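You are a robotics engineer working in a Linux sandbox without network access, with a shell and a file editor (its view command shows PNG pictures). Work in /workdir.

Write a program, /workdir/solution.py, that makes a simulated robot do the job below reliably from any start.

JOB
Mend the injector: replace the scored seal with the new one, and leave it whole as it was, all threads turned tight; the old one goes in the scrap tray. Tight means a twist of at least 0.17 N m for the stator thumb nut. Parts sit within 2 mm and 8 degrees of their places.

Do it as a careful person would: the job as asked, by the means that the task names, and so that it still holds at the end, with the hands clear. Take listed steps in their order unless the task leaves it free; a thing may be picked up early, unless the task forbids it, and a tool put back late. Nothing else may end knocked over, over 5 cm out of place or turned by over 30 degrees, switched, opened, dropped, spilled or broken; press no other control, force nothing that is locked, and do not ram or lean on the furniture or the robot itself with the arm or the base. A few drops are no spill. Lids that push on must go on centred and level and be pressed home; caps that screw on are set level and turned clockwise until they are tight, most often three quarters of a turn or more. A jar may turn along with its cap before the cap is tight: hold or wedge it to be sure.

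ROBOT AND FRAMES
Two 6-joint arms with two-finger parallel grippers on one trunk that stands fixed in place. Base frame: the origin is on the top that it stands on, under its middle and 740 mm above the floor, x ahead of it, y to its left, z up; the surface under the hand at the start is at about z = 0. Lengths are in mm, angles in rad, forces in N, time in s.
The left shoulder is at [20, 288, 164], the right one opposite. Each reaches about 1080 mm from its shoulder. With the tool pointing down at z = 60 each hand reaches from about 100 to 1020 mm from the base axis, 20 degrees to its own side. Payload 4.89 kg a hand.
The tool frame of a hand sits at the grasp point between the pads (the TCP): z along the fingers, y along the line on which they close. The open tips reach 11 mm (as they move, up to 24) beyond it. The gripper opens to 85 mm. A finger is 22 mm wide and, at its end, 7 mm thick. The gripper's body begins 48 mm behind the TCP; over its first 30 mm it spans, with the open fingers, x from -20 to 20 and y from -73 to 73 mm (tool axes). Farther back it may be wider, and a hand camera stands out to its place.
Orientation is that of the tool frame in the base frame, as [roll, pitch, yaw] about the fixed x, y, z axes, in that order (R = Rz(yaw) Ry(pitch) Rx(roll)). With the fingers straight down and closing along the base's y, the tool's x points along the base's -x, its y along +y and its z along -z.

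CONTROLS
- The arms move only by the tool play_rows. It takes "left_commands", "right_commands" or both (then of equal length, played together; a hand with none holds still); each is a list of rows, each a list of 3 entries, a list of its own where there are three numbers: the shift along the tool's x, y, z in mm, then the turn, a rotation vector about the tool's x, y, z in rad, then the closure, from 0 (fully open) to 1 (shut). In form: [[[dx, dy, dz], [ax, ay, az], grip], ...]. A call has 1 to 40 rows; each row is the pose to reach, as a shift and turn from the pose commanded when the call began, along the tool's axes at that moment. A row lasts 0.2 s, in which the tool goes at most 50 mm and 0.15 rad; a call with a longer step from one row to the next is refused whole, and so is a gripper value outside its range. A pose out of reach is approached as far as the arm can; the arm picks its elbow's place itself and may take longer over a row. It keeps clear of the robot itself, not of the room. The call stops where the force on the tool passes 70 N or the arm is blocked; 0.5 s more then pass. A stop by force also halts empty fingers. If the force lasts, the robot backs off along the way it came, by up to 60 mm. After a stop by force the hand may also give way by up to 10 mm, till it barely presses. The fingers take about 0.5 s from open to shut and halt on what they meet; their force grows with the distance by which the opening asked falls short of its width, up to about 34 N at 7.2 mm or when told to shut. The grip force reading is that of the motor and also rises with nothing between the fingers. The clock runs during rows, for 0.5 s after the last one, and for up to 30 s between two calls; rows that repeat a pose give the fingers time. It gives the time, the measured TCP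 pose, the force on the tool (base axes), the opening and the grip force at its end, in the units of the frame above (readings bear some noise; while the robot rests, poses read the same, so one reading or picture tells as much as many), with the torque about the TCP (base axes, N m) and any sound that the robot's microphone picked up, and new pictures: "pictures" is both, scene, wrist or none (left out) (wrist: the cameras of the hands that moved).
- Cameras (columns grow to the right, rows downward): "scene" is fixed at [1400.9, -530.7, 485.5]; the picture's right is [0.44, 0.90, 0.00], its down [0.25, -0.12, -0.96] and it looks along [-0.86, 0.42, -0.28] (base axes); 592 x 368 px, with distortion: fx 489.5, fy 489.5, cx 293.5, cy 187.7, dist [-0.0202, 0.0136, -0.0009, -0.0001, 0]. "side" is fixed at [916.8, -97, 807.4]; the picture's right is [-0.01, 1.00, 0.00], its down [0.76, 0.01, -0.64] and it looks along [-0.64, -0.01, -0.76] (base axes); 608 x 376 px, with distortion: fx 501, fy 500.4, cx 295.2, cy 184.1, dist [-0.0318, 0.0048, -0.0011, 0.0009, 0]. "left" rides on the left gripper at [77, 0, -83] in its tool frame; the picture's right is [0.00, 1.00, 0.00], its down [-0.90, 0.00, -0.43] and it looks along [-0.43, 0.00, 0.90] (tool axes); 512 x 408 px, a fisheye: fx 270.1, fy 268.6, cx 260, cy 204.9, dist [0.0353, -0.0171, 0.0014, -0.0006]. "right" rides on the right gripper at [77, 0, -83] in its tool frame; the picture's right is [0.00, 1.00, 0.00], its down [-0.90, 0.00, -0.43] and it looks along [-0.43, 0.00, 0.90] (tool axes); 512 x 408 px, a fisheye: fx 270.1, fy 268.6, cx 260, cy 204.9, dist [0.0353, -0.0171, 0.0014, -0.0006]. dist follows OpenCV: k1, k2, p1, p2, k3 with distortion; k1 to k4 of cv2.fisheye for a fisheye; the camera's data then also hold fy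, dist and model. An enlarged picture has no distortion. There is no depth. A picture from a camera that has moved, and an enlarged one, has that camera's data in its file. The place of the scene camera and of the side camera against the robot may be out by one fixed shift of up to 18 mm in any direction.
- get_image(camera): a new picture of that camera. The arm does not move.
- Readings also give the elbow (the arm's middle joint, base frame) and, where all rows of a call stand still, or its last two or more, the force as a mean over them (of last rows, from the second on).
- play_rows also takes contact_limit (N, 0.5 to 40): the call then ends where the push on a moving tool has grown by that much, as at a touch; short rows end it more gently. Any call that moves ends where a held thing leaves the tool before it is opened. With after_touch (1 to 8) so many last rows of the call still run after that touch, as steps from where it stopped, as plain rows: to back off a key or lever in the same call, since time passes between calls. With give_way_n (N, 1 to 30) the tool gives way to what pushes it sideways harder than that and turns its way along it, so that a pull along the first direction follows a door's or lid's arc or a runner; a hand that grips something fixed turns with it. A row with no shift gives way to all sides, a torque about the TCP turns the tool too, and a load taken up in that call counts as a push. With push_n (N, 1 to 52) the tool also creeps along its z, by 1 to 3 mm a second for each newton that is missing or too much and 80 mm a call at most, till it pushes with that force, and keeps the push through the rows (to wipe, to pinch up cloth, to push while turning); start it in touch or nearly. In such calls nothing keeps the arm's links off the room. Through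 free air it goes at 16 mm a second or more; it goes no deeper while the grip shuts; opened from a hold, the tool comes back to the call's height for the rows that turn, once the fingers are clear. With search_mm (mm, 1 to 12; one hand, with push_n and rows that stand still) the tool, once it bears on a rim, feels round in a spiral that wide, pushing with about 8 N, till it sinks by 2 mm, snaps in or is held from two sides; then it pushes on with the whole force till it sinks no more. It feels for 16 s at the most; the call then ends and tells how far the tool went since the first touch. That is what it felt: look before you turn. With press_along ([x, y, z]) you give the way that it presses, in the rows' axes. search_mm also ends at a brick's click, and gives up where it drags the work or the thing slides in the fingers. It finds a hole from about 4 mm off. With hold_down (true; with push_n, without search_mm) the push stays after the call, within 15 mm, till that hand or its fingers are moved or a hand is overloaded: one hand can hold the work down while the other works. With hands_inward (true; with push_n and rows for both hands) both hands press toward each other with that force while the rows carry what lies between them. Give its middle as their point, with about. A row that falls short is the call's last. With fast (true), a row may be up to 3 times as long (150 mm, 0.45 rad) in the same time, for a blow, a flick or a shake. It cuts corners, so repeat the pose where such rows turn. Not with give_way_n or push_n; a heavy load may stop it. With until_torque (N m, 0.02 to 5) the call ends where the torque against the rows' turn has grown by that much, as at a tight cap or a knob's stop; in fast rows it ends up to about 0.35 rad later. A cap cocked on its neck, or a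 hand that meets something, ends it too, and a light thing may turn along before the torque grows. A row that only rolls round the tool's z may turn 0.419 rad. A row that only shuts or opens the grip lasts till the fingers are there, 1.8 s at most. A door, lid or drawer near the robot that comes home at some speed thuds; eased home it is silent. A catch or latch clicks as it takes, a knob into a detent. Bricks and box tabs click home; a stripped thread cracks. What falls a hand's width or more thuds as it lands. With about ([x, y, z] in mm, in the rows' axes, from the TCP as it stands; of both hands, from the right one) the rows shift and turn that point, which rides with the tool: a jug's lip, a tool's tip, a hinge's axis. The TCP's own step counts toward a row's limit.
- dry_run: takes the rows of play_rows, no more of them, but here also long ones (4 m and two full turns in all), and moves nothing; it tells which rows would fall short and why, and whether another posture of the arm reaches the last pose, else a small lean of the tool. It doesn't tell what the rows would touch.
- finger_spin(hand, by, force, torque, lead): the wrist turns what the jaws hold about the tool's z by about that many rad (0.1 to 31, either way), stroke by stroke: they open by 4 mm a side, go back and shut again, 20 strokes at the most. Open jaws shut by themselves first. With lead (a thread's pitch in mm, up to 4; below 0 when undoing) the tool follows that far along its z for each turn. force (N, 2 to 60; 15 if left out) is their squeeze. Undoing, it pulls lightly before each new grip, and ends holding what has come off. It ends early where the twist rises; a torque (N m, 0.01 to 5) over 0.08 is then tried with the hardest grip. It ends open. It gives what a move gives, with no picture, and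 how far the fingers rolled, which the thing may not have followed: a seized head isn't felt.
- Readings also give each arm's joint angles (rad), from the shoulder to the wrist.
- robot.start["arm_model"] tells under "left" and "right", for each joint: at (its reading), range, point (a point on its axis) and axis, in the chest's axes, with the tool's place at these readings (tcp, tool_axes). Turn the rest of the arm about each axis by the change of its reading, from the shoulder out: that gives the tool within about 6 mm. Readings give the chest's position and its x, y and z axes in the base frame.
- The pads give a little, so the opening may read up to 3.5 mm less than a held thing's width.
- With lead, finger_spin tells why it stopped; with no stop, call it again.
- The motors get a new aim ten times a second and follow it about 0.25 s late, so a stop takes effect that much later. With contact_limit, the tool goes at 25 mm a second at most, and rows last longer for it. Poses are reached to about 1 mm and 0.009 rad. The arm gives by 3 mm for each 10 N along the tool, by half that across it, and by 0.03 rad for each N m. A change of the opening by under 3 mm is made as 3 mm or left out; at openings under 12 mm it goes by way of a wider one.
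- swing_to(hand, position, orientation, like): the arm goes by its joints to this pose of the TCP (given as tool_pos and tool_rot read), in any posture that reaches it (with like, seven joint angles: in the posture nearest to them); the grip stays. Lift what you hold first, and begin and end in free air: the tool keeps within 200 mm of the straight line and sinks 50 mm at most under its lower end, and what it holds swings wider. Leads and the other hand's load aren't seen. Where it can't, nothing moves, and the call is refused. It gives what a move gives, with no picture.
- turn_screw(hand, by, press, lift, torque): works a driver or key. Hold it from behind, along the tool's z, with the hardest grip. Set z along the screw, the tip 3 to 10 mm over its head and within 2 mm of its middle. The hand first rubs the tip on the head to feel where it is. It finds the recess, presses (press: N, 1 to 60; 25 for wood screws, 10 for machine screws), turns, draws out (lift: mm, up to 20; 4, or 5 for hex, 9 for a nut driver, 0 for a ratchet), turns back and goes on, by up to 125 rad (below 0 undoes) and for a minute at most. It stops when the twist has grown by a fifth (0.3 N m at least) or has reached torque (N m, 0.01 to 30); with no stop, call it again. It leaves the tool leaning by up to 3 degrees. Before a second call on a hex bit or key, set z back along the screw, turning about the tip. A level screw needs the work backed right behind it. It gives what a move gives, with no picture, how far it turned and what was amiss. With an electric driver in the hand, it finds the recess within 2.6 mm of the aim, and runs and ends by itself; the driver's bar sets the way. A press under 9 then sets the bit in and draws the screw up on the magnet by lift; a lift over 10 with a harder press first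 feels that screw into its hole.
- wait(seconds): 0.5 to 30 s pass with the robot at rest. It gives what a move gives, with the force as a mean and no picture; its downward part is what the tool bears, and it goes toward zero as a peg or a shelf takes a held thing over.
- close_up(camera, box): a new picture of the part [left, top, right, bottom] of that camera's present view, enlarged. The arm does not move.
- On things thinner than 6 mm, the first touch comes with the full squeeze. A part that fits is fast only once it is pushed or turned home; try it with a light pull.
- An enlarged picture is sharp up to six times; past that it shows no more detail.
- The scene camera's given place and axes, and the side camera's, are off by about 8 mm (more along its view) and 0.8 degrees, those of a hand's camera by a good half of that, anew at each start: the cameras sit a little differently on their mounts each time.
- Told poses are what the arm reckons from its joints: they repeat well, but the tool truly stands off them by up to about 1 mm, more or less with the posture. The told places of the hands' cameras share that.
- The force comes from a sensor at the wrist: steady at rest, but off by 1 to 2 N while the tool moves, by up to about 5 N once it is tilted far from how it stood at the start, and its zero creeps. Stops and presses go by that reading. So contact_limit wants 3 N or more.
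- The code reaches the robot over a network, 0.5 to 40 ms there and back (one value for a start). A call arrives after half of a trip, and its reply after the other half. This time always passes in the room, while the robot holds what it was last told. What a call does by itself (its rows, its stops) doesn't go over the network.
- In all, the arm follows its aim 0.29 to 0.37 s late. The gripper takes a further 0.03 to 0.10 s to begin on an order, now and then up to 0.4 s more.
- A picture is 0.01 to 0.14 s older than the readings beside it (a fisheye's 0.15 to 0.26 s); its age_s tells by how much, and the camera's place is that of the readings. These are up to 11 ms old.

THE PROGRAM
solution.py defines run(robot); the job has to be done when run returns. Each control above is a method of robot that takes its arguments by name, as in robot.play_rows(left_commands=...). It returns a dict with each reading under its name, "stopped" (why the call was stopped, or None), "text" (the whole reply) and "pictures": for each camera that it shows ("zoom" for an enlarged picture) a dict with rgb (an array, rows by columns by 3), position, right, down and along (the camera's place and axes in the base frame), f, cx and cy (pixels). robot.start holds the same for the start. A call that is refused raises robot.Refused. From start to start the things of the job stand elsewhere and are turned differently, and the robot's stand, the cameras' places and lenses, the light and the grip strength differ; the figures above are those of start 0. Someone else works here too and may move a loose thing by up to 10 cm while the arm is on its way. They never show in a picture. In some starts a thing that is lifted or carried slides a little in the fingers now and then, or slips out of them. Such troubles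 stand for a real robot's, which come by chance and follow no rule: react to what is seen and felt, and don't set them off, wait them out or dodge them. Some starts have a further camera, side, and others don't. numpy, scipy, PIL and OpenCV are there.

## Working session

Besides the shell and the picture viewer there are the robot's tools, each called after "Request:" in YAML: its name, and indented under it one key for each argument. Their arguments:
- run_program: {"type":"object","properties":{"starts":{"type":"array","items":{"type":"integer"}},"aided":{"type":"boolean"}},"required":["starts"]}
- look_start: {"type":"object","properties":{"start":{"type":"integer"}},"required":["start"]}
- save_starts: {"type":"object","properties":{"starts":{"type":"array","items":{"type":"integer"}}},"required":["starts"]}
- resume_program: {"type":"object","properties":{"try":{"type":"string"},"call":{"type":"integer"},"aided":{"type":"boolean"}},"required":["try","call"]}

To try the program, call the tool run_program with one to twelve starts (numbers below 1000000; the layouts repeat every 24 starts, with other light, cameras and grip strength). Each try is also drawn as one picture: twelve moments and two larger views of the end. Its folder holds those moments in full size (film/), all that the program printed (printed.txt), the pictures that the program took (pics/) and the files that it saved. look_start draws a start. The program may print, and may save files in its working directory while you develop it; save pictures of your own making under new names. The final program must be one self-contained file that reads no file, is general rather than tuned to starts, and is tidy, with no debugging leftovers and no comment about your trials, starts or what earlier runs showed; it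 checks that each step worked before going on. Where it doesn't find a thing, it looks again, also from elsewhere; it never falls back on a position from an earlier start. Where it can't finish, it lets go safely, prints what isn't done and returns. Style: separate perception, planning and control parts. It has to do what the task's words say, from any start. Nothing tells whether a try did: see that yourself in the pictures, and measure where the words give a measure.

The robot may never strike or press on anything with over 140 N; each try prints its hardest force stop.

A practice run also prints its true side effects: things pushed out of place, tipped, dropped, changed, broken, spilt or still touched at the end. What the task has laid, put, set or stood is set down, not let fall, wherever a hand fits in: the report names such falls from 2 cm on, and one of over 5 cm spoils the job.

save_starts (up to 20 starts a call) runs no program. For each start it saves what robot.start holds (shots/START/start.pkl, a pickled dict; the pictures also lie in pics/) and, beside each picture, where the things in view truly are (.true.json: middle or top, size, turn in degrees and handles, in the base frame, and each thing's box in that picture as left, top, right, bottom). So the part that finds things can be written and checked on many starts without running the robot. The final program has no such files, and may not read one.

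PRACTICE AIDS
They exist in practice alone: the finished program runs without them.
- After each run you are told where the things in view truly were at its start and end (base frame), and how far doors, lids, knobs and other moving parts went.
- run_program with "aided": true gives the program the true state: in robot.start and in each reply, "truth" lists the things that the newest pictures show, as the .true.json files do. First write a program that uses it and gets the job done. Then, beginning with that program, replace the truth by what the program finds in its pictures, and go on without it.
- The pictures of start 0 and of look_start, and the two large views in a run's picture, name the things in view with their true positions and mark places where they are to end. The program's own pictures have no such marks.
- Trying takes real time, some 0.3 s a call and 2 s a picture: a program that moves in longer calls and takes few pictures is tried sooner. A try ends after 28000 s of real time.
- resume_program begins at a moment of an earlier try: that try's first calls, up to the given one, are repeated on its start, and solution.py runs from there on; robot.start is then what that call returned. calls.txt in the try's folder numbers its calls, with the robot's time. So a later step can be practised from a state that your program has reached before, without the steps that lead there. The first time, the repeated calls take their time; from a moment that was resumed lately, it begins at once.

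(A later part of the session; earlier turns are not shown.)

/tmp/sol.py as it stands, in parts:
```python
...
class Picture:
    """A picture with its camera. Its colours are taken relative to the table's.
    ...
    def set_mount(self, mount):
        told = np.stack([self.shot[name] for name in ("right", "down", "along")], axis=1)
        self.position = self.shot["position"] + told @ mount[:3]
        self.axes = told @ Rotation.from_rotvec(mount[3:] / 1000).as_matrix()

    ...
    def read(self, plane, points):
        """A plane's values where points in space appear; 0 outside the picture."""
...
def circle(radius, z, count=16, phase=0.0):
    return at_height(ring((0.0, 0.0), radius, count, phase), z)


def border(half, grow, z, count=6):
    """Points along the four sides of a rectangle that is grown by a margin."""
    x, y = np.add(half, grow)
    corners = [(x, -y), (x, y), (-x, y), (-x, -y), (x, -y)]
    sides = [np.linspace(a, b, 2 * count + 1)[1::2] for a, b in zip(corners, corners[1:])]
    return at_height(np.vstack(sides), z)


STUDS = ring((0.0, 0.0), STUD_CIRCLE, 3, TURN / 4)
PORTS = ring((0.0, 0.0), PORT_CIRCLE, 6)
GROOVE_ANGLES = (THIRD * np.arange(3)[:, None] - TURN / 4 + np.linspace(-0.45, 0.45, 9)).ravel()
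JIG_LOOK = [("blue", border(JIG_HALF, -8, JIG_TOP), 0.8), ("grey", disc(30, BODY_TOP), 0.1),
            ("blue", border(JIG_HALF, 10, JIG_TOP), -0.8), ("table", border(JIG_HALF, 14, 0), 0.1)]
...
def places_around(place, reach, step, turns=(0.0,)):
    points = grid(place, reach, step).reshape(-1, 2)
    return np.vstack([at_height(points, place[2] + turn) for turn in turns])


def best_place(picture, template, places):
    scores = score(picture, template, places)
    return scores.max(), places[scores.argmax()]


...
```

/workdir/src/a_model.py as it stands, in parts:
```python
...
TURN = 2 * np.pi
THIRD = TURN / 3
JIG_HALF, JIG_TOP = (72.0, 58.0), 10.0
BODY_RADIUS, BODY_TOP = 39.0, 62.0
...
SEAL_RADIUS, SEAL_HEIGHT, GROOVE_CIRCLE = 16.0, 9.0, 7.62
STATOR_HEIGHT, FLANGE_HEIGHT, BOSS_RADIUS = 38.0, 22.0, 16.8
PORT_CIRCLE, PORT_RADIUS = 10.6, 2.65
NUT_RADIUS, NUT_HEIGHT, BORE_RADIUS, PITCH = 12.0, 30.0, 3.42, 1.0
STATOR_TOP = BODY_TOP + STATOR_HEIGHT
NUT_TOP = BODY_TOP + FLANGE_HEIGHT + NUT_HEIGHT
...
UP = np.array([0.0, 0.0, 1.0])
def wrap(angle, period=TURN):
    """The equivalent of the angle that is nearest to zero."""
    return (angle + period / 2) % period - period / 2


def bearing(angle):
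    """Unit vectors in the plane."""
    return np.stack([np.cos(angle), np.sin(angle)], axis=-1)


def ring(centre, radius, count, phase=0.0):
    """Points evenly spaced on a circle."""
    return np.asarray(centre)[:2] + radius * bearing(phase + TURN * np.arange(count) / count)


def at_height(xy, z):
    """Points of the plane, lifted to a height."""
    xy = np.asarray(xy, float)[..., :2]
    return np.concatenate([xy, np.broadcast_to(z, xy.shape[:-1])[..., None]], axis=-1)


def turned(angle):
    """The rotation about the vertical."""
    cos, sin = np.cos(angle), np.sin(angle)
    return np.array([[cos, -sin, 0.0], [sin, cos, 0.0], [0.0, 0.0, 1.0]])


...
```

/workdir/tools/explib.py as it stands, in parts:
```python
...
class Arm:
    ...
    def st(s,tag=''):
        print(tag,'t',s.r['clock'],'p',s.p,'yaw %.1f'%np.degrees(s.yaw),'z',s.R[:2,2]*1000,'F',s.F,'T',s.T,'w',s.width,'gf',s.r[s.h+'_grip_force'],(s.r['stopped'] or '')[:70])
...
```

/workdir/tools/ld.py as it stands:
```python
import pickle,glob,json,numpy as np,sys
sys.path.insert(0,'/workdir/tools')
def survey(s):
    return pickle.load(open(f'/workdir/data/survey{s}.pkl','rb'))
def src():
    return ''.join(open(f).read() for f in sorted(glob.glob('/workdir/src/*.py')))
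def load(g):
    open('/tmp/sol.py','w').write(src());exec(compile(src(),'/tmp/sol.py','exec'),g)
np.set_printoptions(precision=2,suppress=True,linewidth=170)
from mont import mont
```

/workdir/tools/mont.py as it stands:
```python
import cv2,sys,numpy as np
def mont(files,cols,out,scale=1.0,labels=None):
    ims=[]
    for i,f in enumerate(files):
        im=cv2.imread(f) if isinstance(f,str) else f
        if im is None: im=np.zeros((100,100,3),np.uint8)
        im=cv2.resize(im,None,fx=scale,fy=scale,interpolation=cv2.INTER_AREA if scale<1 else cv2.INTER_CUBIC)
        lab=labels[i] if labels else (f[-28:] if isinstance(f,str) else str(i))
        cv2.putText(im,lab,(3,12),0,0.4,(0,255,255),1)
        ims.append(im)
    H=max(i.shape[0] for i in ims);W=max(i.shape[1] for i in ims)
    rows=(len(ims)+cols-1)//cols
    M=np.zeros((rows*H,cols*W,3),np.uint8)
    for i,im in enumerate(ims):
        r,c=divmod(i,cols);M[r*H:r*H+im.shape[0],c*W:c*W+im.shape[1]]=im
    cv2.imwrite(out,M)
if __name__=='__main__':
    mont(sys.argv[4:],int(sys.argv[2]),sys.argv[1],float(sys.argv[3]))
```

```bash
cd /workdir
cat > src/c_measure.py <<'E'
# ---- Outlines: terms of (plane, points, normals); the plane's value rises along the normal.
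# A *fix* is a place, then the height of the outline's origin and its tilts about x and y.

def arcs(plane, centres, radius, z=0.0, angles=np.arange(32) * TURN / 32, outward=1):
    points = np.vstack([centre + radius * bearing(angles) for centre in np.atleast_2d(centres)])
    normals = np.resize(outward * bearing(angles), points.shape)
    return plane, at_height(points, z), at_height(normals, 0.0)


def sides(plane, half, z):
    normals = np.repeat(bearing(np.arange(4) * TURN / 4), 20, axis=0)
    return plane, border(half, 0, z, 20), at_height(normals, 0.0)


def spots(centres, radius, z=0.0):
    """The template of dark spots."""
    return [("bright", at_height(np.vstack([ring(c, r, 8) for c in centres]), z), weight)
            for r, weight in ((0.55 * radius, -1.0), (1.6 * radius, 1.0))]


CENTRE = np.zeros((1, 2))
Marks = namedtuple("Marks", "template outline period")

BORE_MARKS = Marks(spots(CENTRE, BORE_RADIUS) + [("brass", circle(9, 0), 1.0)],
                   [arcs("bright", CENTRE, BORE_RADIUS, angles=np.arange(64) * TURN / 64)], 0.0)
PORT_MARKS = Marks(spots(PORTS, PORT_RADIUS), [arcs("bright", PORTS, PORT_RADIUS)], TURN / 6)
STATOR_MARKS = Marks(2 * PORT_MARKS.template + spots(STUDS, 3.4, FLANGE_HEIGHT - STATOR_HEIGHT),
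                     PORT_MARKS.outline, THIRD)
GROOVE_MARKS = Marks(
    [("bright", at_height(radius * bearing(GROOVE_ANGLES), 0.0), weight) for radius, weight in
     ((GROOVE_CIRCLE, -2.0), (GROOVE_CIRCLE - 2, 1.0), (GROOVE_CIRCLE + 2, 1.0))]
    + [("tan", circle(13, 0), 1.0)],
    [arcs("bright", CENTRE, GROOVE_CIRCLE + way * GROOVE_WIDTH / 2, 0.0, GROOVE_ANGLES, way)
     for way in (-1, 1)]
    + [("bright", circle(GROOVE_CIRCLE + shift, 0, 3, way * GROOVE_SPAN / 2 - TURN / 4),
        way * circle(1, 0, 3, way * GROOVE_SPAN / 2)) for way in (-1, 1) for shift in (-.3, 0, .3)],
    THIRD)
BODY_MARKS = Marks(JIG_LOOK, [sides("warm", JIG_HALF, JIG_TOP),
                              arcs("light", CENTRE, BODY_RADIUS, BODY_TOP, outward=-1)], TURN / 2)
INJECTOR_MARKS = Marks(
    spots(STUDS, BORE_RADIUS, NUT_TOP) + spots(PORTS, PORT_RADIUS, STATOR_TOP)
    + [("brass", np.vstack([at_height(ring(stud, 9, 8), NUT_TOP) for stud in STUDS]), 1.0)],
    [arcs("bright", STUDS, BORE_RADIUS, NUT_TOP), arcs("bright", PORTS, PORT_RADIUS, STATOR_TOP)],
    THIRD)


def frame_of(fix):
    """The origin and the axes of a fix."""
    tilt = Rotation.from_rotvec([fix[4], fix[5], 0.0]).as_matrix()
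    return fix[[0, 1, 3]], tilt @ turned(fix[2])


def trace(picture, outline, fix, reach):
    """For each point of an outline, the ray (camera's axes) to the steepest edge near it."""
    origin, axes = frame_of(fix)
    steps = np.linspace(-reach, reach, 81)[:, None]
    seen = []
    for plane, points, normals in outline:
        lines = (points[:, None] + steps * normals[:, None]) @ axes.T + origin
        slopes = ndimage.gaussian_filter1d(picture.read(plane, lines), 4, order=1, mode="nearest")
        seen.append(lines[np.arange(len(lines)), slopes.argmax(axis=1)])
    return (np.vstack(seen) - picture.position) @ picture.axes


def misfit(picture, rays, outline, fix):
    """How far the traced edges lie from the outline, in mm."""
    origin, axes = frame_of(fix)
    points, normals = (np.vstack([term[i] for term in outline]) for i in (1, 2))
    eye, rays = (picture.position - origin) @ axes, rays @ picture.axes.T @ axes
    hits = eye + rays * ((points[:, 2] - eye[2]) / rays[:, 2])[:, None]
    return np.sum((hits - points) * normals, axis=1)


def measure(picture, marks, guess, height, reach, free=False, tolerance=0.2):
    """The fix of marks that lie within reach of a guess, and the share of their edges that fit.

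    They are taken to be level and at the given height unless free.
    """
    template = [(plane, points + height * UP, weight) for plane, points, weight in marks.template]
    turns = np.arange(-0.5, 0.5, 0.1 / marks.period) * marks.period if marks.period else [0.0]
    _, place = best_place(picture, template, places_around(guess, reach, reach / 12, turns))
    _, place = best_place(picture, template, places_around(place, reach / 6, reach / 36, turns))
    if marks.period:
        place[2] = guess[2] + wrap(place[2] - guess[2], marks.period)
    fix = np.array([*place, height, 0.0, 0.0])
    scale = np.array([1, 1, 0.1 * bool(marks.period)] + [free * s for s in (3, 0.1, 0.1)])
    for width in tolerance * np.array([12, 8, 5, 4]):
        rays = trace(picture, marks.outline, fix, width)

        def errors(change):
            return np.r_[misfit(picture, rays, marks.outline, fix + scale * change), 0.02 * change]

        fix = fix + scale * least_squares(errors, np.zeros(6), loss="cauchy", f_scale=width / 8).x
    return fix, np.mean(np.abs(misfit(picture, rays, marks.outline, fix)) < tolerance)


def calibrate(sightings, marks, height):
    """The camera's mount and a thing's place, from (picture, free fix) pairs of the thing.

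    Also gives how far the pictures then disagree, in mm.
    """
    traced = [(picture, trace(picture, marks.outline, fix, 0.8)) for picture, fix in sightings]
    good = [np.abs(misfit(picture, rays, marks.outline, fix)) < 0.2
            for (picture, rays), (_, fix) in zip(traced, sightings)]

    def errors(unknowns):
        fix, terms = np.r_[unknowns[6:], height, 0.0, 0.0], [0.1 * unknowns[:6]]
        for (picture, rays), keep in zip(traced, good):
            picture.set_mount(unknowns[:6])
            terms.append(misfit(picture, rays, marks.outline, fix)[keep])
        return np.concatenate(terms)

    result = least_squares(errors, np.r_[np.zeros(6), sightings[-1][1][:3]])
    return result.x[:6], result.x[6:], result.fun.std()


E
sed -i 's/^SEAL_RADIUS, SEAL_HEIGHT, GROOVE_CIRCLE = .*/SEAL_RADIUS, SEAL_HEIGHT = 16.0, 9.0\nGROOVE_CIRCLE, GROOVE_WIDTH, GROOVE_SPAN = 8.0, 1.3, TURN \/ 6/' src/a_model.py
cat > tools/t_fine.py <<'E'
import sys,time;sys.path.insert(0,'tools')
from ld import *;load(globals())
ims=[];lab=[]
for f,s in(('d010_20',20),('d010_0',0),('d012_0',0),('d013_0',0)):
    D=pickle.load(open(f'data/{f}.pkl','rb'));st=pickle.load(open(f'shots/{s}/start.pkl','rb'));t=survey(s+24)[1]['valve stator'];I=np.r_[t['centre'][:2],np.radians(t['yaw'])]
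    tb=Picture(st['pictures']['left']).table;print(f,tb,Picture(st['pictures']['right']).table,I,D[-1]['x'])
    S=[]
    for d in D:
        if d['tag']=='cal':
            t0=time.time();pic=Picture(d['z'],table=tb);fx,q=measure(pic,INJECTOR_MARKS,I+[8,-9,.3],0,24,True);print(' cal',fx,q,'%.2f'%(time.time()-t0));S.append((pic,fx))
    if S:print(calibrate(S,INJECTOR_MARKS,0),calibrate(S[:4],INJECTOR_MARKS,0))
    for d in D:
        pic=Picture(d['z'],D[-1]['x'],tb);k=d['tag'];z=d['p'][2];g=np.r_[d['P'][:2],I[2]]
        m={'atnut':(BORE_MARKS,114),'heldnut':(BORE_MARKS,z-12.5),'nut':(BORE_MARKS,30),'stator':(PORT_MARKS,100),'atstator':(PORT_MARKS,100),'heldstator':(PORT_MARKS,z-10),'tablestator':(STATOR_MARKS,38),'oldseal':(BODY_MARKS,0),'bare':(BODY_MARKS,0),'newseal':(GROOVE_MARKS,9),'heldnew':(GROOVE_MARKS,z-15.4),'seated':(GROOVE_MARKS,76)}.get(k)
        if k in('heldold','atseal','heldnew','newseal','heldnut','nut','seated'):
            L=np.log(pic.read(d['z']['rgb'].astype(np.float32),at_height(ring(d['P'],5,30),d['P'][2]))+6);w=np.median(L[:,0]-L[:,2])-tb[0];print('    colour',k,'%.2f %.2f'%(w,(np.median(L[:,0]-L[:,1])-tb[1])/w))
        if not m:continue
        tol=.5 if m[0] is BODY_MARKS else .2
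        a=measure(pic,m[0],g,m[1],12,tolerance=tol);b=measure(pic,m[0],g,m[1],12,True,tolerance=tol)
        e=misfit(pic,trace(pic,m[0].outline,a[0],4*tol),m[0].outline,a[0]);e=[np.median(x) for x in np.split(e,np.cumsum([len(o[1]) for o in m[0].outline])[:-1])]
        print(' ',k,a[0][:4],'%.2f'%a[1],'free',b[0]-a[0],'%.2f'%b[1],np.array(e))
E
python3 tools/t_fine.py
```

```text
d010_20 [-0.15 -0.05  5.08] [-0.26 -0.11  5.21] [ 279.   -122.     -1.47] [-8.7  -0.54  6.99 -7.69 12.63  1.  ]
 cal [ 271.75 -120.13   -1.46    5.46    0.     -0.  ] 1.0 0.21
 cal [ 275.3  -115.34   -1.46    5.74    0.      0.  ] 0.9756944444444444 0.16
 cal [ 283.33 -115.9    -1.46    5.62   -0.      0.  ] 1.0 0.16
 cal [ 285.91 -120.89   -1.46    5.38    0.      0.  ] 0.9722222222222222 0.16
 cal [ 283.76 -127.05   -1.46    5.39    0.      0.01] 0.9930555555555556 0.16
 cal [ 285.36 -118.03   -1.46    5.42    0.      0.  ] 0.9305555555555556 0.16
(array([-8.46, -0.74,  6.87, -8.94, 10.99,  1.87]), array([ 279.02, -121.98,   -1.46]), np.float64(0.16388613465128965)) (array([-14.73,  -0.92,  14.14, -13.67,   7.5 ,  12.71]), array([ 279.07, -122.02,   -1.47]), np.float64(0.258808356504775))
  atnut [ 308.45 -118.49   -1.47  114.  ] 1.00 free [-0.08  0.52  0.    0.6   0.02 -0.02] 1.00 [0.]
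    colour heldnut 1.32 0.22
  heldnut [ 308.63 -118.92   -1.47  162.  ] 1.00 free [-0.64 -0.03  0.    0.77  0.01  0.  ] 1.00 [0.03]
    colour nut 1.32 0.22
  nut [170.18 -19.17  -1.47  30.  ] 1.00 free [ 0.48 -0.43  0.   -1.19  0.02 -0.02] 1.00 [-0.02]
  atnut [260.94 -97.97  -1.47 114.  ] 1.00 free [-0.11  0.1   0.    0.17  0.02 -0.01] 1.00 [-0.01]
    colour heldnut 1.32 0.22
  heldnut [260.81 -97.89  -1.47 162.7 ] 1.00 free [-0.66  0.    0.    0.79  0.01 -0.  ] 1.00 [0.03]
    colour nut 1.31 0.22
  nut [370.26  10.35  -1.47  30.  ] 1.00 free [-0.03  0.04  0.    0.09  0.03 -0.02] 1.00 [-0.]
  atnut [ 266.57 -149.6    -1.47  114.  ] 1.00 free [-0.32  0.35  0.    0.55  0.03 -0.  ] 1.00 [-0.01]
    colour heldnut 0.09 0.54
  heldnut [ 260.84 -162.     -1.47  136.4 ] 0.41 free [  6.73  12.17   0.   -21.79  -0.01   0.01] 1.00 [-0.11]
    colour nut 0.02 0.58
  nut [363.22  66.76  -1.47  30.  ] 0.39 free [-141.11  -19.94    0.     60.39    0.1     0.26] 0.45 [-0.02]
  stator [ 279.59 -121.76   -1.46  100.  ] 0.98 free [ 0.94  0.17  0.01 -1.15  0.01 -0.  ] 1.00 [-0.08]
  stator [ 279.59 -121.91   -1.46  100.  ] 0.52 free [ 0.98  2.15 -0.01 -2.26 -0.04 -0.05] 0.51 [-0.06]
d010_0 [-0.11 -0.05  4.85] [-0.15 -0.07  4.76] [ 317.   -105.      2.48] [ 3.43 -1.14 10.25  4.84 -0.84  6.97]
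 cal [ 319.48 -107.8     2.49    9.95    0.     -0.01] 0.9965277777777778 0.16
 cal [ 315.87 -108.51    2.49    9.96   -0.01   -0.01] 0.9895833333333334 0.15
 cal [ 313.73 -105.27    2.49    9.75   -0.01   -0.  ] 1.0 0.16
 cal [ 315.12 -101.37    2.49    9.77   -0.01    0.  ] 1.0 0.18
 cal [ 317.84 -100.2     2.49    9.98    0.      0.01] 0.9965277777777778 0.17
 cal [ 314.39 -102.87    2.49    9.89   -0.01   -0.  ] 0.9479166666666666 0.16
(array([ 3.49, -1.35, 10.16,  3.53, -1.14,  7.17]), array([ 317.46, -104.17,    2.48]), np.float64(0.11542697277111004)) (array([ 6.35, -2.7 , 20.41,  7.29,  2.17, 11.36]), array([ 317.46, -104.17,    2.49]), np.float64(0.21975421925313088))
  atnut [ 298.95 -128.01    2.48  114.  ] 1.00 free [-0.    0.23  0.    0.27  0.02  0.01] 1.00 [-0.01]
    colour heldnut 1.38 0.23
  heldnut [ 300.61 -128.4     2.48  162.3 ] 1.00 free [-1.25  0.18  0.    1.43  0.01  0.03] 1.00 [0.02]
    colour nut 1.40 0.22
  nut [330.77  18.98   2.48  30.  ] 1.00 free [-0.36  0.51  0.    1.12  0.03  0.01] 1.00 [-0.]
  atnut [ 347.43 -108.63    2.48  114.  ] 1.00 free [-0.87  1.2   0.    1.73  0.03  0.02] 1.00 [0.01]
    colour heldnut 1.40 0.23
  heldnut [ 348.07 -108.91    2.48  162.7 ] 1.00 free [-1.04  0.05  0.    1.2   0.01  0.01] 1.00 [0.02]
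    colour nut 1.39 0.22
  nut [385.82  -0.76   2.48  30.  ] 1.00 free [-0.45  0.51  0.    1.21  0.03  0.01] 1.00 [-0.]
  atnut [306.12 -76.15   2.48 114.  ] 1.00 free [-0.59  0.67  0.    1.04  0.03  0.02] 1.00 [-0.]
    colour heldnut 1.40 0.23
  heldnut [307.65 -76.88   2.48 162.2 ] 1.00 free [-1.41  0.09  0.    1.63  0.01  0.02] 1.00 [0.03]
    colour nut 1.40 0.22
  nut [440.31 -25.79   2.48  30.  ] 1.00 free [-0.41  0.49  0.    1.15  0.03  0.01] 1.00 [-0.]
  stator [ 317.54 -104.05    2.48  100.  ] 1.00 free [ 0.34 -0.59 -0.   -1.15 -0.    0.  ] 1.00 [-0.07]
  stator [ 317.32 -104.3     2.48  100.  ] 1.00 free [ 0.18 -0.52 -0.   -0.81 -0.   -0.  ] 1.00 [-0.06]
d012_0 [-0.11 -0.05  4.85] [-0.15 -0.07  4.76] [ 317.   -105.      2.48] [ 3.43 -1.14 10.25  4.84 -0.84  6.97]
  atstator [ 317.47 -104.47    2.48  100.  ] 1.00 free [ 0.06 -0.18  0.   -0.21  0.   -0.  ] 1.00 [-0.05]
  heldstator [ 317.49 -103.66    2.48  149.9 ] 1.00 free [ 0.19 -0.52  0.   -0.61  0.   -0.  ] 1.00 [-0.06]
  tablestator [ 435.62 -124.66    1.58   38.  ] 0.27 free [-0.87  3.94 -0.09  7.18  0.14  0.18] 1.00 [0.01]
  oldseal [ 326.89 -112.16    2.48    0.  ] 0.21 free [  1.03 -13.75  -0.05 -33.65  -0.08   0.04] 0.52 [-1.85 -0.22]
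  oldseal [ 322.35 -112.48    2.35    0.  ] 0.19 free [  0.47  -7.1    0.11 -19.99   0.     0.06] 0.46 [-1.17 -0.33]
    colour atseal 0.51 0.54
    colour heldold 0.66 0.51
  bare [ 318.52 -104.92    2.48    0.  ] 0.26 free [ 11.9  -21.13  -0.05 -38.24  -0.11   0.02] 0.54 [-1.97  0.24]
  bare [ 321.51 -109.95    2.34    0.  ] 0.31 free [  0.69  -8.81   0.13 -21.37  -0.02  -0.  ] 0.54 [-1.23  0.17]
  bare [ 323.73 -119.91    2.73    0.  ] 0.18 free [ 16.64   7.3   -0.07 -40.83   0.32  -0.29] 0.62 [-2.01 -1.99]
  bare [ 304.55 -100.81    2.14    0.  ] 0.15 free [ -8.58 -23.68   0.19 -44.17   0.01   0.  ] 0.64 [-2.   -1.99]
d013_0 [-0.11 -0.05  4.85] [-0.15 -0.07  4.76] [ 317.   -105.      2.48] [ 3.43 -1.14 10.25  4.84 -0.84  6.97]
  stator [ 317.85 -104.1     2.48  100.  ] 1.00 free [ 0.18 -0.52 -0.   -0.8  -0.   -0.  ] 1.00 [-0.06]
    colour newseal 0.66 0.34
  newseal [216.95  36.53   2.47   9.  ] 0.92 free [ 0.09 -0.26  0.   -0.45 -0.   -0.  ] 0.92 [ 0.03 -0.02  0.07  0.03 -0.01  0.07  0.03 -0.01]
    colour heldnew 0.64 0.36
  heldnew [ 318.11 -103.99    2.49  124.7 ] 0.92 free [ 0.02 -0.05  0.   -0.07 -0.   -0.  ] 0.92 [0.02 0.01 0.09 0.05 0.01 0.09 0.07 0.03]
    colour heldnew 0.65 0.36
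  heldnew [ 317.98 -104.31    2.48   84.  ] 0.92 free [-0.04  0.1  -0.    0.14 -0.   -0.  ] 0.92 [-0.    0.02  0.1   0.06  0.02  0.07  0.05  0.01]
    colour seated 0.65 0.34
  seated [ 317.91 -104.49    2.48   76.  ] 0.92 free [ 0.06 -0.16 -0.   -0.31 -0.    0.  ] 0.92 [ 0.01 -0.01  0.09  0.07  0.01  0.06  0.05  0.01]
  tablestator [ 481.32 -102.67    2.49   38.  ] 1.00 free [ 0.11 -0.32  0.   -0.55  0.   -0.  ] 1.00 [-0.05]
  heldstator [ 317.9  -103.84    2.49  141.8 ] 1.00 free [-0.06  0.18  0.    0.21 -0.   -0.  ] 1.00 [-0.03]
  stator [ 317.41 -103.75    2.49  100.  ] 1.00 free [ 0.16 -0.5   0.   -0.86  0.   -0.  ] 1.00 [-0.05]
    colour nut 1.42 0.23
  nut [330.79  18.9    2.48  30.  ] 1.00 free [-0.13  0.38  0.    0.64  0.03  0.01] 1.00 [-0.02]
    colour heldnut 1.39 0.23
  heldnut [ 299.44 -126.74    2.48  133.7 ] 1.00 free [-0.3   0.87  0.    1.08  0.01  0.04] 1.00 [0.]
    colour nut 1.41 0.23
  nut [385.74  -0.76   2.48  30.  ] 1.00 free [-0.21  0.6   0.    1.01  0.03  0.01] 1.00 [-0.]
    colour heldnut 1.40 0.22
  heldnut [ 346.97 -107.82    2.48  133.6 ] 1.00 free [-0.45  1.25  0.    1.54  0.03  0.02] 1.00 [0.02]
```

```bash
cd /workdir; ls runs/013_start0 runs/014_start20; sed -n '1,3p' runs/013_start0/calls.txt | cut -c1-300; grep -n until runs/013_start0/calls.txt | head -3 | cut -c1-900; tail -32 runs/013_start0/printed.txt | cut -c1-220; tail -22 runs/014_start20/printed.txt | cut -c1-220
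```

```text
runs/013_start0:
calls.txt
data.pkl
film
film.png
pics
printed.txt
solution.py

runs/014_start20:
calls.txt
film
film.png
pics
printed.txt
solution.py
1 0.1 s get_image
2 1.7 s play_rows
3 1.7 s get_image
  tight 0.806 t 423.9 p [ 298.7 -127.9  133.9] yaw 172.7 z [-0.2  -1.58] F [ 0.5 -0.4 -0.1] T [0.07 0.08 0.  ] w 23.7 gf 32.7 
  tight 0.775 t 425.1 p [ 298.7 -127.9  133.9] yaw 170.9 z [-0.25 -1.57] F [ 0.3 -0.4 -0.3] T [0.09 0.06 0.  ] w 23.7 gf 32.9 
   truth [('stator', [299.0, -128.0, 102.0], 73.0, 0), ('stator', [386.0, -1.0, 15.0], 101.0, 0), ('stator', [440.0, -26.0, 15.0], 96.0, 0)]
  nut (array([385.74,  -0.76]), np.float64(3.419698917708006), np.float64(1.0))
  nut (array([ 347.01, -107.91]), np.float64(3.4467178102674465), np.float64(1.0))
corr [0.13 0.01]
nut on t 442.9 p [ 347.1 -108.3  132.6] yaw 112.4 z [ 1.31 -1.62] F [ 0.4 -0.5  0.3] T [0.03 0.06 0.03] w 23.2 gf 19.3 stopped in row 10 (left hand): the force on the tool changed by as muc
   truth [('stator', [299.0, -128.0, 102.0], 73.0, 0), ('stator', [347.0, -109.0, 105.0], 98.0, 0), ('stator', [440.0, -26.0, 15.0], 96.0, 0)]
on 0 -2.85 t 451.3 p [ 347.  -108.   132.2] yaw -32.0 z [ 1.7  -2.94] F [ 0.2 -0.3  0.5] T [0.06 0.02 0.  ] w 23.2 gf 19.5 
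on 1 -2.85 t 460.6 p [ 346.8 -108.   130.8] yaw -31.8 z [0.31 0.5 ] F [-2.6  2.3  0.8] T [-0.07  0.08  0.01] w 23.2 gf 19.0 
on 2 -2.85 t 469.2 p [ 346.8 -108.   130.4] yaw -31.9 z [-0.84 -1.35] F [0.4 0.1 0.5] T [-0.01  0.05  0.01] w 23.7 gf 19.0 
on 3 -2.85 t 477.4 p [ 347.4 -108.3  129.1] yaw -31.7 z [ 4.57 -2.12] F [-0.3 -0.2 -0.3] T [-0.04  0.03  0.02] w 23.7 gf 18.8 
on 4 -2.85 t 486.0 p [ 346.9 -108.   128.1] yaw -31.9 z [ 2.23 -2.09] F [-0.2 -0.1  0.3] T [ 0.   -0.02  0.  ] w 24.0 gf 19.2 
on 5 -2.85 t 495.8 p [ 347.  -108.2  127.1] yaw -32.1 z [ 2.23 -2.1 ] F [0.2 0.1 0.5] T [-0.01  0.04  0.  ] w 24.0 gf 19.2 
on 6 -0.65 t 509.2 p [ 346.9 -107.7  126.8] yaw 94.0 z [ 0.76 -4.96] F [0.4 1.2 0.2] T [-0.03  0.07  0.03] w 23.2 gf 18.4 stopped in row 25 (left hand): the torque grew by the amount asked; th
left joints allow a turn about the tool's z of: [2.269, -3.665] | stopped in row 25 (left hand): the torque grew by the amount asked; the commanded pose is now the measured one
   truth [('stator', [299.0, -128.0, 102.0], 73.0, 0), ('stator', [347.0, -109.0, 99.0], 106.0, 0), ('stator', [440.0, -26.0, 15.0], 96.0, 0)]
  tight -0.737 t 511.4 p [ 347.  -107.7  126.8] yaw 89.3 z [ 0.53 -5.01] F [0.2 0.1 0. ] T [0.01 0.02 0.05] w 23.2 gf 32.7 
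  tight -0.815 t 512.6 p [ 347.  -107.7  126.8] yaw 84.8 z [ 1.13 -5.12] F [ 1.3 -0.3 -0.3] T [0.06 0.19 0.1 ] w 23.2 gf 33.2 
  tight -0.895 t 513.9 p [ 347.  -107.7  126.8] yaw 80.2 z [ 0.72 -5.2 ] F [ 1.  -0.4 -0.2] T [ 0.08 -0.1   0.08] w 23.2 gf 32.3 
  tight -0.972 t 515.0 p [ 347.1 -107.7  126.7] yaw 75.8 z [ 0.32 -5.24] F [0.6 0.  0.3] T [-0.05  0.07  0.12] w 23.2 gf 32.4 
  tight -1.049 t 516.3 p [ 347.1 -107.7  126.7] yaw 71.5 z [-0.08 -5.25] F [-0.7  1.1  1.3] T [0.02 0.   0.17] w 23.2 gf 32.2 
  tight -1.129 t 517.5 p [ 347.2 -107.5  126.9] yaw 66.8 z [-0.51 -5.22] F [ 0.4 -0.1 -0.4] T [-0.07 -0.11  0.22] w 23.2 gf 32.9 
  tight -1.208 t 518.7 p [ 347.1 -107.8  126.9] yaw 62.2 z [-0.45 -4.28] F [ 1.  -0.4  0. ] T [0.04 0.07 0.23] w 23.7 gf 32.8 
  tight -1.292 t 519.9 p [ 347.1 -107.8  126.9] yaw 57.5 z [-0.27 -3.39] F [-0.8  0.9  1.5] T [0.15 0.14 0.24] w 23.7 gf 32.9 
  tight -1.368 t 521.1 p [ 347.1 -107.8  126.8] yaw 53.1 z [-0.53 -3.36] F [ 1.2 -0.5 -0.7] T [0.11 0.19 0.2 ] w 24.0 gf 33.4 
  tight -1.449 t 522.3 p [ 347.1 -107.8  126.8] yaw 48.5 z [-0.79 -3.3 ] F [0.2 0.9 0.4] T [0.06 0.18 0.14] w 24.0 gf 33.5 
  tight -1.536 t 523.5 p [ 347.2 -107.8  126.8] yaw 43.5 z [-1.08 -3.22] F [-0.9  1.   0.9] T [-0.03 -0.06  0.12] w 24.0 gf 33.8 
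  tight -1.614 t 524.7 p [ 347.2 -107.8  126.8] yaw 39.0 z [-2.11 -3.76] F [-0.3  0.7  0.6] T [-0.06 -0.04  0.07] w 23.7 gf 33.5 
  tight -1.693 t 525.9 p [ 347.3 -107.8  126.8] yaw 34.5 z [-1.57 -3.01] F [ 0.   0.5 -0.2] T [-0.06 -0.02  0.14] w 23.2 gf 32.2 
  tight -1.766 t 527.1 p [ 347.3 -107.8  126.8] yaw 30.3 z [-0.92 -2.38] F [-0.1  1.5  1.5] T [-0.04  0.14  0.23] w 23.2 gf 32.8 
   truth [('stator', [299.0, -128.0, 102.0], 73.0, 0), ('stator', [347.0, -109.0, 99.0], 78.0, 0), ('stator', [440.0, -26.0, 15.0], 96.0, 0)]
cal [  -6.68    0.84    6.35    0.99    0.12    4.22  279.04 -121.86    0.1 ] 36 0.07080816814479458
cal [  -6.69    0.83    6.35    0.93    0.18    4.17  279.04 -121.86    0.1 ] 36 0.07092959645513082
cal [  -6.68    0.83    6.35    0.93    0.14    4.21  279.04 -121.86    0.1 ] 36 0.070659465547472
(-84.0, [309.0, -119.0, 99.0], 0) 40.4
undo 0.1 True 0.011 0.12 -83.0
undo 0.15 False 0.204 -0.04 -72.0
(-15.0, [309.0, -119.0, 99.0], 0)
do 0.1 True -63 -0.03 -0.1 -77.0 ['stopped in row 37 (left hand)']
do 0.15 True -4 -0.09 -0.11 -81.0 ['stopped in row 3 (left hand)']
do 0.2 True -3 -0.08 -0.17 -84.0 ['stopped in row 3 (left hand)']
do 0.25 True -21 -0.04 -0.12 -90.0 ['stopped in row 13 (left hand)']
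do 0.3 True -1 -0.02 -0.23 -92.0 ['stopped in row 3 (left hand)']
do 0.4 True -5 -0.04 -0.09 -94.0 ['stopped in row 4 (left hand)']
do 0.5 False -68 0.07 0.37 -101.0 []
(-84.0, [279.0, -123.0, 81.0], 0)
pull 126.2 -4.5 (-84.0, [279.0, -123.0, 81.0], 0)
pull 126.3 -10.7 (-84.0, [279.0, -123.0, 81.0], 0)
pull 126.3 -17.8 (-84.0, [279.0, -123.0, 81.0], 0)
pull 127.1 -21.8 (-84.0, [279.0, -123.0, 81.0], 0)
pull 128.9 -23.3 (-84.0, [279.0, -123.0, 81.0], 0)
pull 130.9 -23.6 (-84.0, [279.0, -123.0, 81.0], 0)
pull 132.9 -23.0 (-84.0, [279.0, -123.0, 81.0], 0)
```

```bash
cd /workdir && sed -n '/^def run/,$p' runs/013_start0/solution.py | tail -22 | cut -c1-260; sed -n '/^def run/,$p' runs/010_start0/solution.py | grep -n -A12 'for .* in range(1[0-9])' | cut -c1-260 | head -20; grep -v -e tight -e truth runs/013_start0/printed.txt | head -30 | cut -c1-190
```

```text
        a.move([*G2,150]);a.move([*G2,104],v=2,contact_limit=12);a.st('stator');a.jaw(42);a.move([*G2,150],hold=2);a.truth('valve')
        C,_=stator_pose(see('stator',[*C,100],70),np.r_[C,100],yaw);N=model(*C,yaw)[:3]
        for k in range(2):
            a.move([*spots[k],160]);a.move([*spots[k],75],hold=2);P=np.r_[spots[k],30];g=nut_pose(see('nut',P,50),P)
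            a.move([*g,60],w=36);a.move([*g,42.5],v=5,contact_limit=5);a.jaw(20);a.move([*g,170]);a.move([*N[k,:2],170]);a.move([*N[k,:2],146],hold=2)
            P=np.r_[N[k,:2],133.5];s=nut_pose(see('heldnut',P,90),P);G2=a.cp[:2]+N[k,:2]-s;print('corr',N[k,:2]-s)
            for off in ((2.5,2,1.5,1,.5) if k==0 else ()):
                a.move([G2[0]+off,G2[1],144]);a.move([G2[0]+off,G2[1],128],v=1.5,contact_limit=5);a.st('nut off %.1f'%off);a.move([G2[0]+off,G2[1],144],v=3,contact_limit=6);a.st('  up')
            a.move([*G2,144]);a.move([*G2,125],v=1.5,contact_limit=5);a.st('nut on');a.truth('nut')
            cur=a.roll();go,gc=1-34/85,1-20/85
            for i in range(8):
                back=2.85-cur;n=int(np.ceil(abs(back)/.415));dz=.9
                rows=[[[0,0,0],[0,0,0],go]]+[[[0,0,0],[0,0,-back*(j+1)/n],go] for j in range(n)]+[[[0,0,0],[0,0,-back],gc],[[0,0,dz],[0,0,-back],gc]]
                a.play(rows);a.g=gc;m=14 if i<6 else 38
                a.play([[[0,0,0],[0,0,5.7*(j+1)/m],gc] for j in range(m)],until_torque=.1 if k else .06);cur=a.roll();a.st('on %d %.2f'%(i,cur))
                if a.r['stopped']:print(extra(a.r));break
            a.truth('nut');a.jaw(15)
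            for i in range(8 if k==0 else 14):
                a.play([[[0,0,0],[0,0,.03 if k==0 else .08],a.g]]*3);a.st('  tight %.3f'%a.roll())
                if 'sound' in a.r['text']:print(extra(a.r))
            a.truth('nut');a.jaw(36);a.cp=a.p;a.cR=down(a.yaw);a.move([*a.cp[:2],160]);a.to(a.cp,y)
    finally: a.save()
17:            for i in range(12):
18-                back=-2.85-cur;rows=[];dz=up-(0.9 if i else 0)
19-                if i: rows+=[[[0,0,dz],[0,0,0],gc],[[0,0,dz],[0,0,0],go]]
20-                else: go=a.g
21-                n=int(np.ceil(abs(back)/.415));rows+=[[[0,0,dz],[0,0,-back*(j+1)/n],go] for j in range(n)]
22-                rows+=[[[0,0,dz],[0,0,-back],gc]]
23:                rows+=[[[0,0,dz],[0,0,-back-5.7*(j+1)/14],gc] for j in range(14)]
24-                up=2.5;rows+=[[[0,0,dz-up],[0,0,-back-5.7],gc]]*3
25-                a.play(rows);a.g=gc;go=1-34/85;cur=2.85;a.cp=a.cp+[0,0,up-dz];a.cR=a.cR@Rot.from_rotvec([0,0,-back-5.7]).as_matrix();a.st('stroke %d'%i)
26-                if a.r['stopped']:return
27-                if a.F[2]>-2.5:break
28-            a.move(a.cp+[0,0,12],v=4,contact_limit=6);a.move([*a.cp[:2],175],-2,hold=2);a.shot('heldnut',a.p-[0,0,20],50);a.truth('nut')
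29-            a.move([*spots[k],175],-.8);a.move([*spots[k],50]);a.move([*spots[k],35],v=1.5,contact_limit=3);a.st('set')
30-            a.jaw(40);a.move([*spots[k],90],hold=2);a.shot('nut',[*spots[k],25],50);a.move([*spots[k],170]);print('real',time.time()-t0)
31-        a.to([*C,150],np.pi-1,hold=2,w=46);a.shot('stator',[*C,95],85)
32-        ys=[yaw+k*np.pi/3 for k in range(6)];y=min(ys,key=lambda y:abs(np.angle(np.exp(1j*(y-a.yaw)))))
33-        a.to([*C,135],y,hold=2);a.shot('stator',[*C,95],100)
34-        for cam in ('scene','side'): zoom(robot,cam,robot.start['pictures'][cam],[*C,80],30)
35-    finally: a.save()
  stator (317.84-104.1j) 232.3 10.54464476516426
set t 260.4 p [ 480.2 -100.2   47.9] yaw 112.5 z [ 1.15 -3.85] F [ 0.5 -0.4 -5.2] T [0.07 0.05 0.02] w 33.6 gf 31.9 stopped in row 8 (left hand): the force on the tool changed by as much
  seal (216.99+36.47j) 51.5 [7.56 7.63 7.64]
sealgrip t 288.4 p [216.6  39.   24.4] yaw 111.4 z [-0.38 -0.15] F [0.6 0.2 0.6] T [-0.01  0.06  0.  ] w 32.0 gf 33.3 
  seal (318.2-104.26j) 52.4 [7.59 7.7  7.68]
corr [-0.36  0.16] -0.006513575239405656
  seal (317.88-104.01j) 52.0 [7.55 7.65 7.64]
seal 98 t 296.0 p [ 316.6 -101.8   98.4] yaw 112.0 z [ 0.2  -2.08] F [ 0.2  0.4 -0.2] T [-0.03  0.03  0.01] w 32.0 gf 33.2 
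seal 96 t 297.2 p [ 316.9 -102.    96.4] yaw 112.0 z [ 0.2  -2.08] F [-0.4  0.4 -0.3] T [-0.05 -0.05  0.01] w 32.0 gf 33.7 
seal 94 t 298.5 p [ 316.8 -101.9   94.2] yaw 112.0 z [ 0.2  -2.08] F [-0.2  0.7  0.2] T [-0.09 -0.03  0.01] w 32.0 gf 33.1 
seal 92 t 299.7 p [ 316.6 -101.9   93.9] yaw 112.0 z [ 0.2  -2.08] F [-1.5  2.2  4.5] T [-0.12 -0.04  0.02] w 32.0 gf 33.3 
seal 90 t 300.9 p [ 316.4 -102.    93.6] yaw 112.0 z [ 2.63 -5.41] F [-1.8  3.4  9.4] T [-0.16 -0.01  0.  ] w 32.0 gf 32.9 
seal 88 t 302.1 p [ 316.6 -101.9   92.1] yaw 112.0 z [ 1.88 -3.56] F [-1.5  2.9  9.5] T [-0.1   0.02  0.01] w 32.0 gf 33.5 
seal 86 t 303.3 p [ 316.5 -101.9   91.4] yaw 112.0 z [ 1.88 -3.56] F [-2.7  3.5 14. ] T [-0.02 -0.06 -0.02] w 32.0 gf 33.5 
seal 84 t 304.5 p [ 316.5 -101.9   91.4] yaw 112.0 z [ 1.88 -3.56] F [-3.   4.  16.5] T [ 0.03 -0.12 -0.02] w 32.0 gf 33.1 
  seal (317.94-104.53j) 52.0 [7.58 7.64 7.65]
  stator (481.3-102.67j) 232.5 10.577675825156144
  stator (317.85-103.68j) 232.6 10.631444527824685
corr [-0.01 -0.42] -0.009279711047316397
stator off 2.0 t 323.4 p [ 319.3 -102.3  145. ] yaw 111.5 z [ 0.75 -0.78] F [-0.6  0.  -4.1] T [ 0.03 -0.03  0.01] w 33.6 gf 31.3 stopped in row 7 (left hand): the force on the tool changed 
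stator off 1.5 t 327.4 p [ 317.9 -102.4  144.1] yaw 111.5 z [ 0.75 -0.78] F [ 0.2 -0.2 -5.5] T [0.07 0.05 0.  ] w 33.6 gf 31.4 stopped in row 8 (left hand): the force on the tool changed by 
stator off 1.0 t 331.4 p [ 317.7 -102.6  137.7] yaw 111.5 z [-1.51 -5.97] F [-1.9 -2.6 -4.4] T [-0.14  0.04 -0.08] w 33.6 gf 31.5 
stator off 0.5 t 335.8 p [ 317.3 -102.5  137.8] yaw 111.5 z [ 0.18 -2.08] F [ 0.   0.  -4.8] T [0.01 0.03 0.01] w 33.6 gf 31.9 
stator t 343.4 p [ 316.3 -102.3  109.3] yaw 111.5 z [ 0.18 -2.08] F [ 0.2 -0.3 -5.1] T [0.06 0.03 0.03] w 33.6 gf 31.9 stopped in row 23 (left hand): the force on the tool changed by as muc
  stator (317.43-103.75j) 232.5 10.551586049354466
  nut (array([330.79,  18.91]), np.float64(3.410530766391283), np.float64(1.0))
  nut (array([ 299.5, -126.9]), np.float64(3.4450054281860045), np.float64(1.0))
corr [-0.53 -0.51]
nut off 2.5 t 359.7 p [ 300.7 -128.2  139.7] yaw 111.5 z [ 1.11 -1.71] F [-0.5  0.2 -0.3] T [0.   0.02 0.01] w 23.2 gf 19.4 stopped in row 7 (left hand): the force on the tool changed by as 
  up t 360.7 p [ 300.6 -127.9  144.3] yaw 111.5 z [ 1.11 -1.71] F [ 0.1 -0.7 -0.8] T [0.1 0.  0. ] w 23.2 gf 19.6 
```

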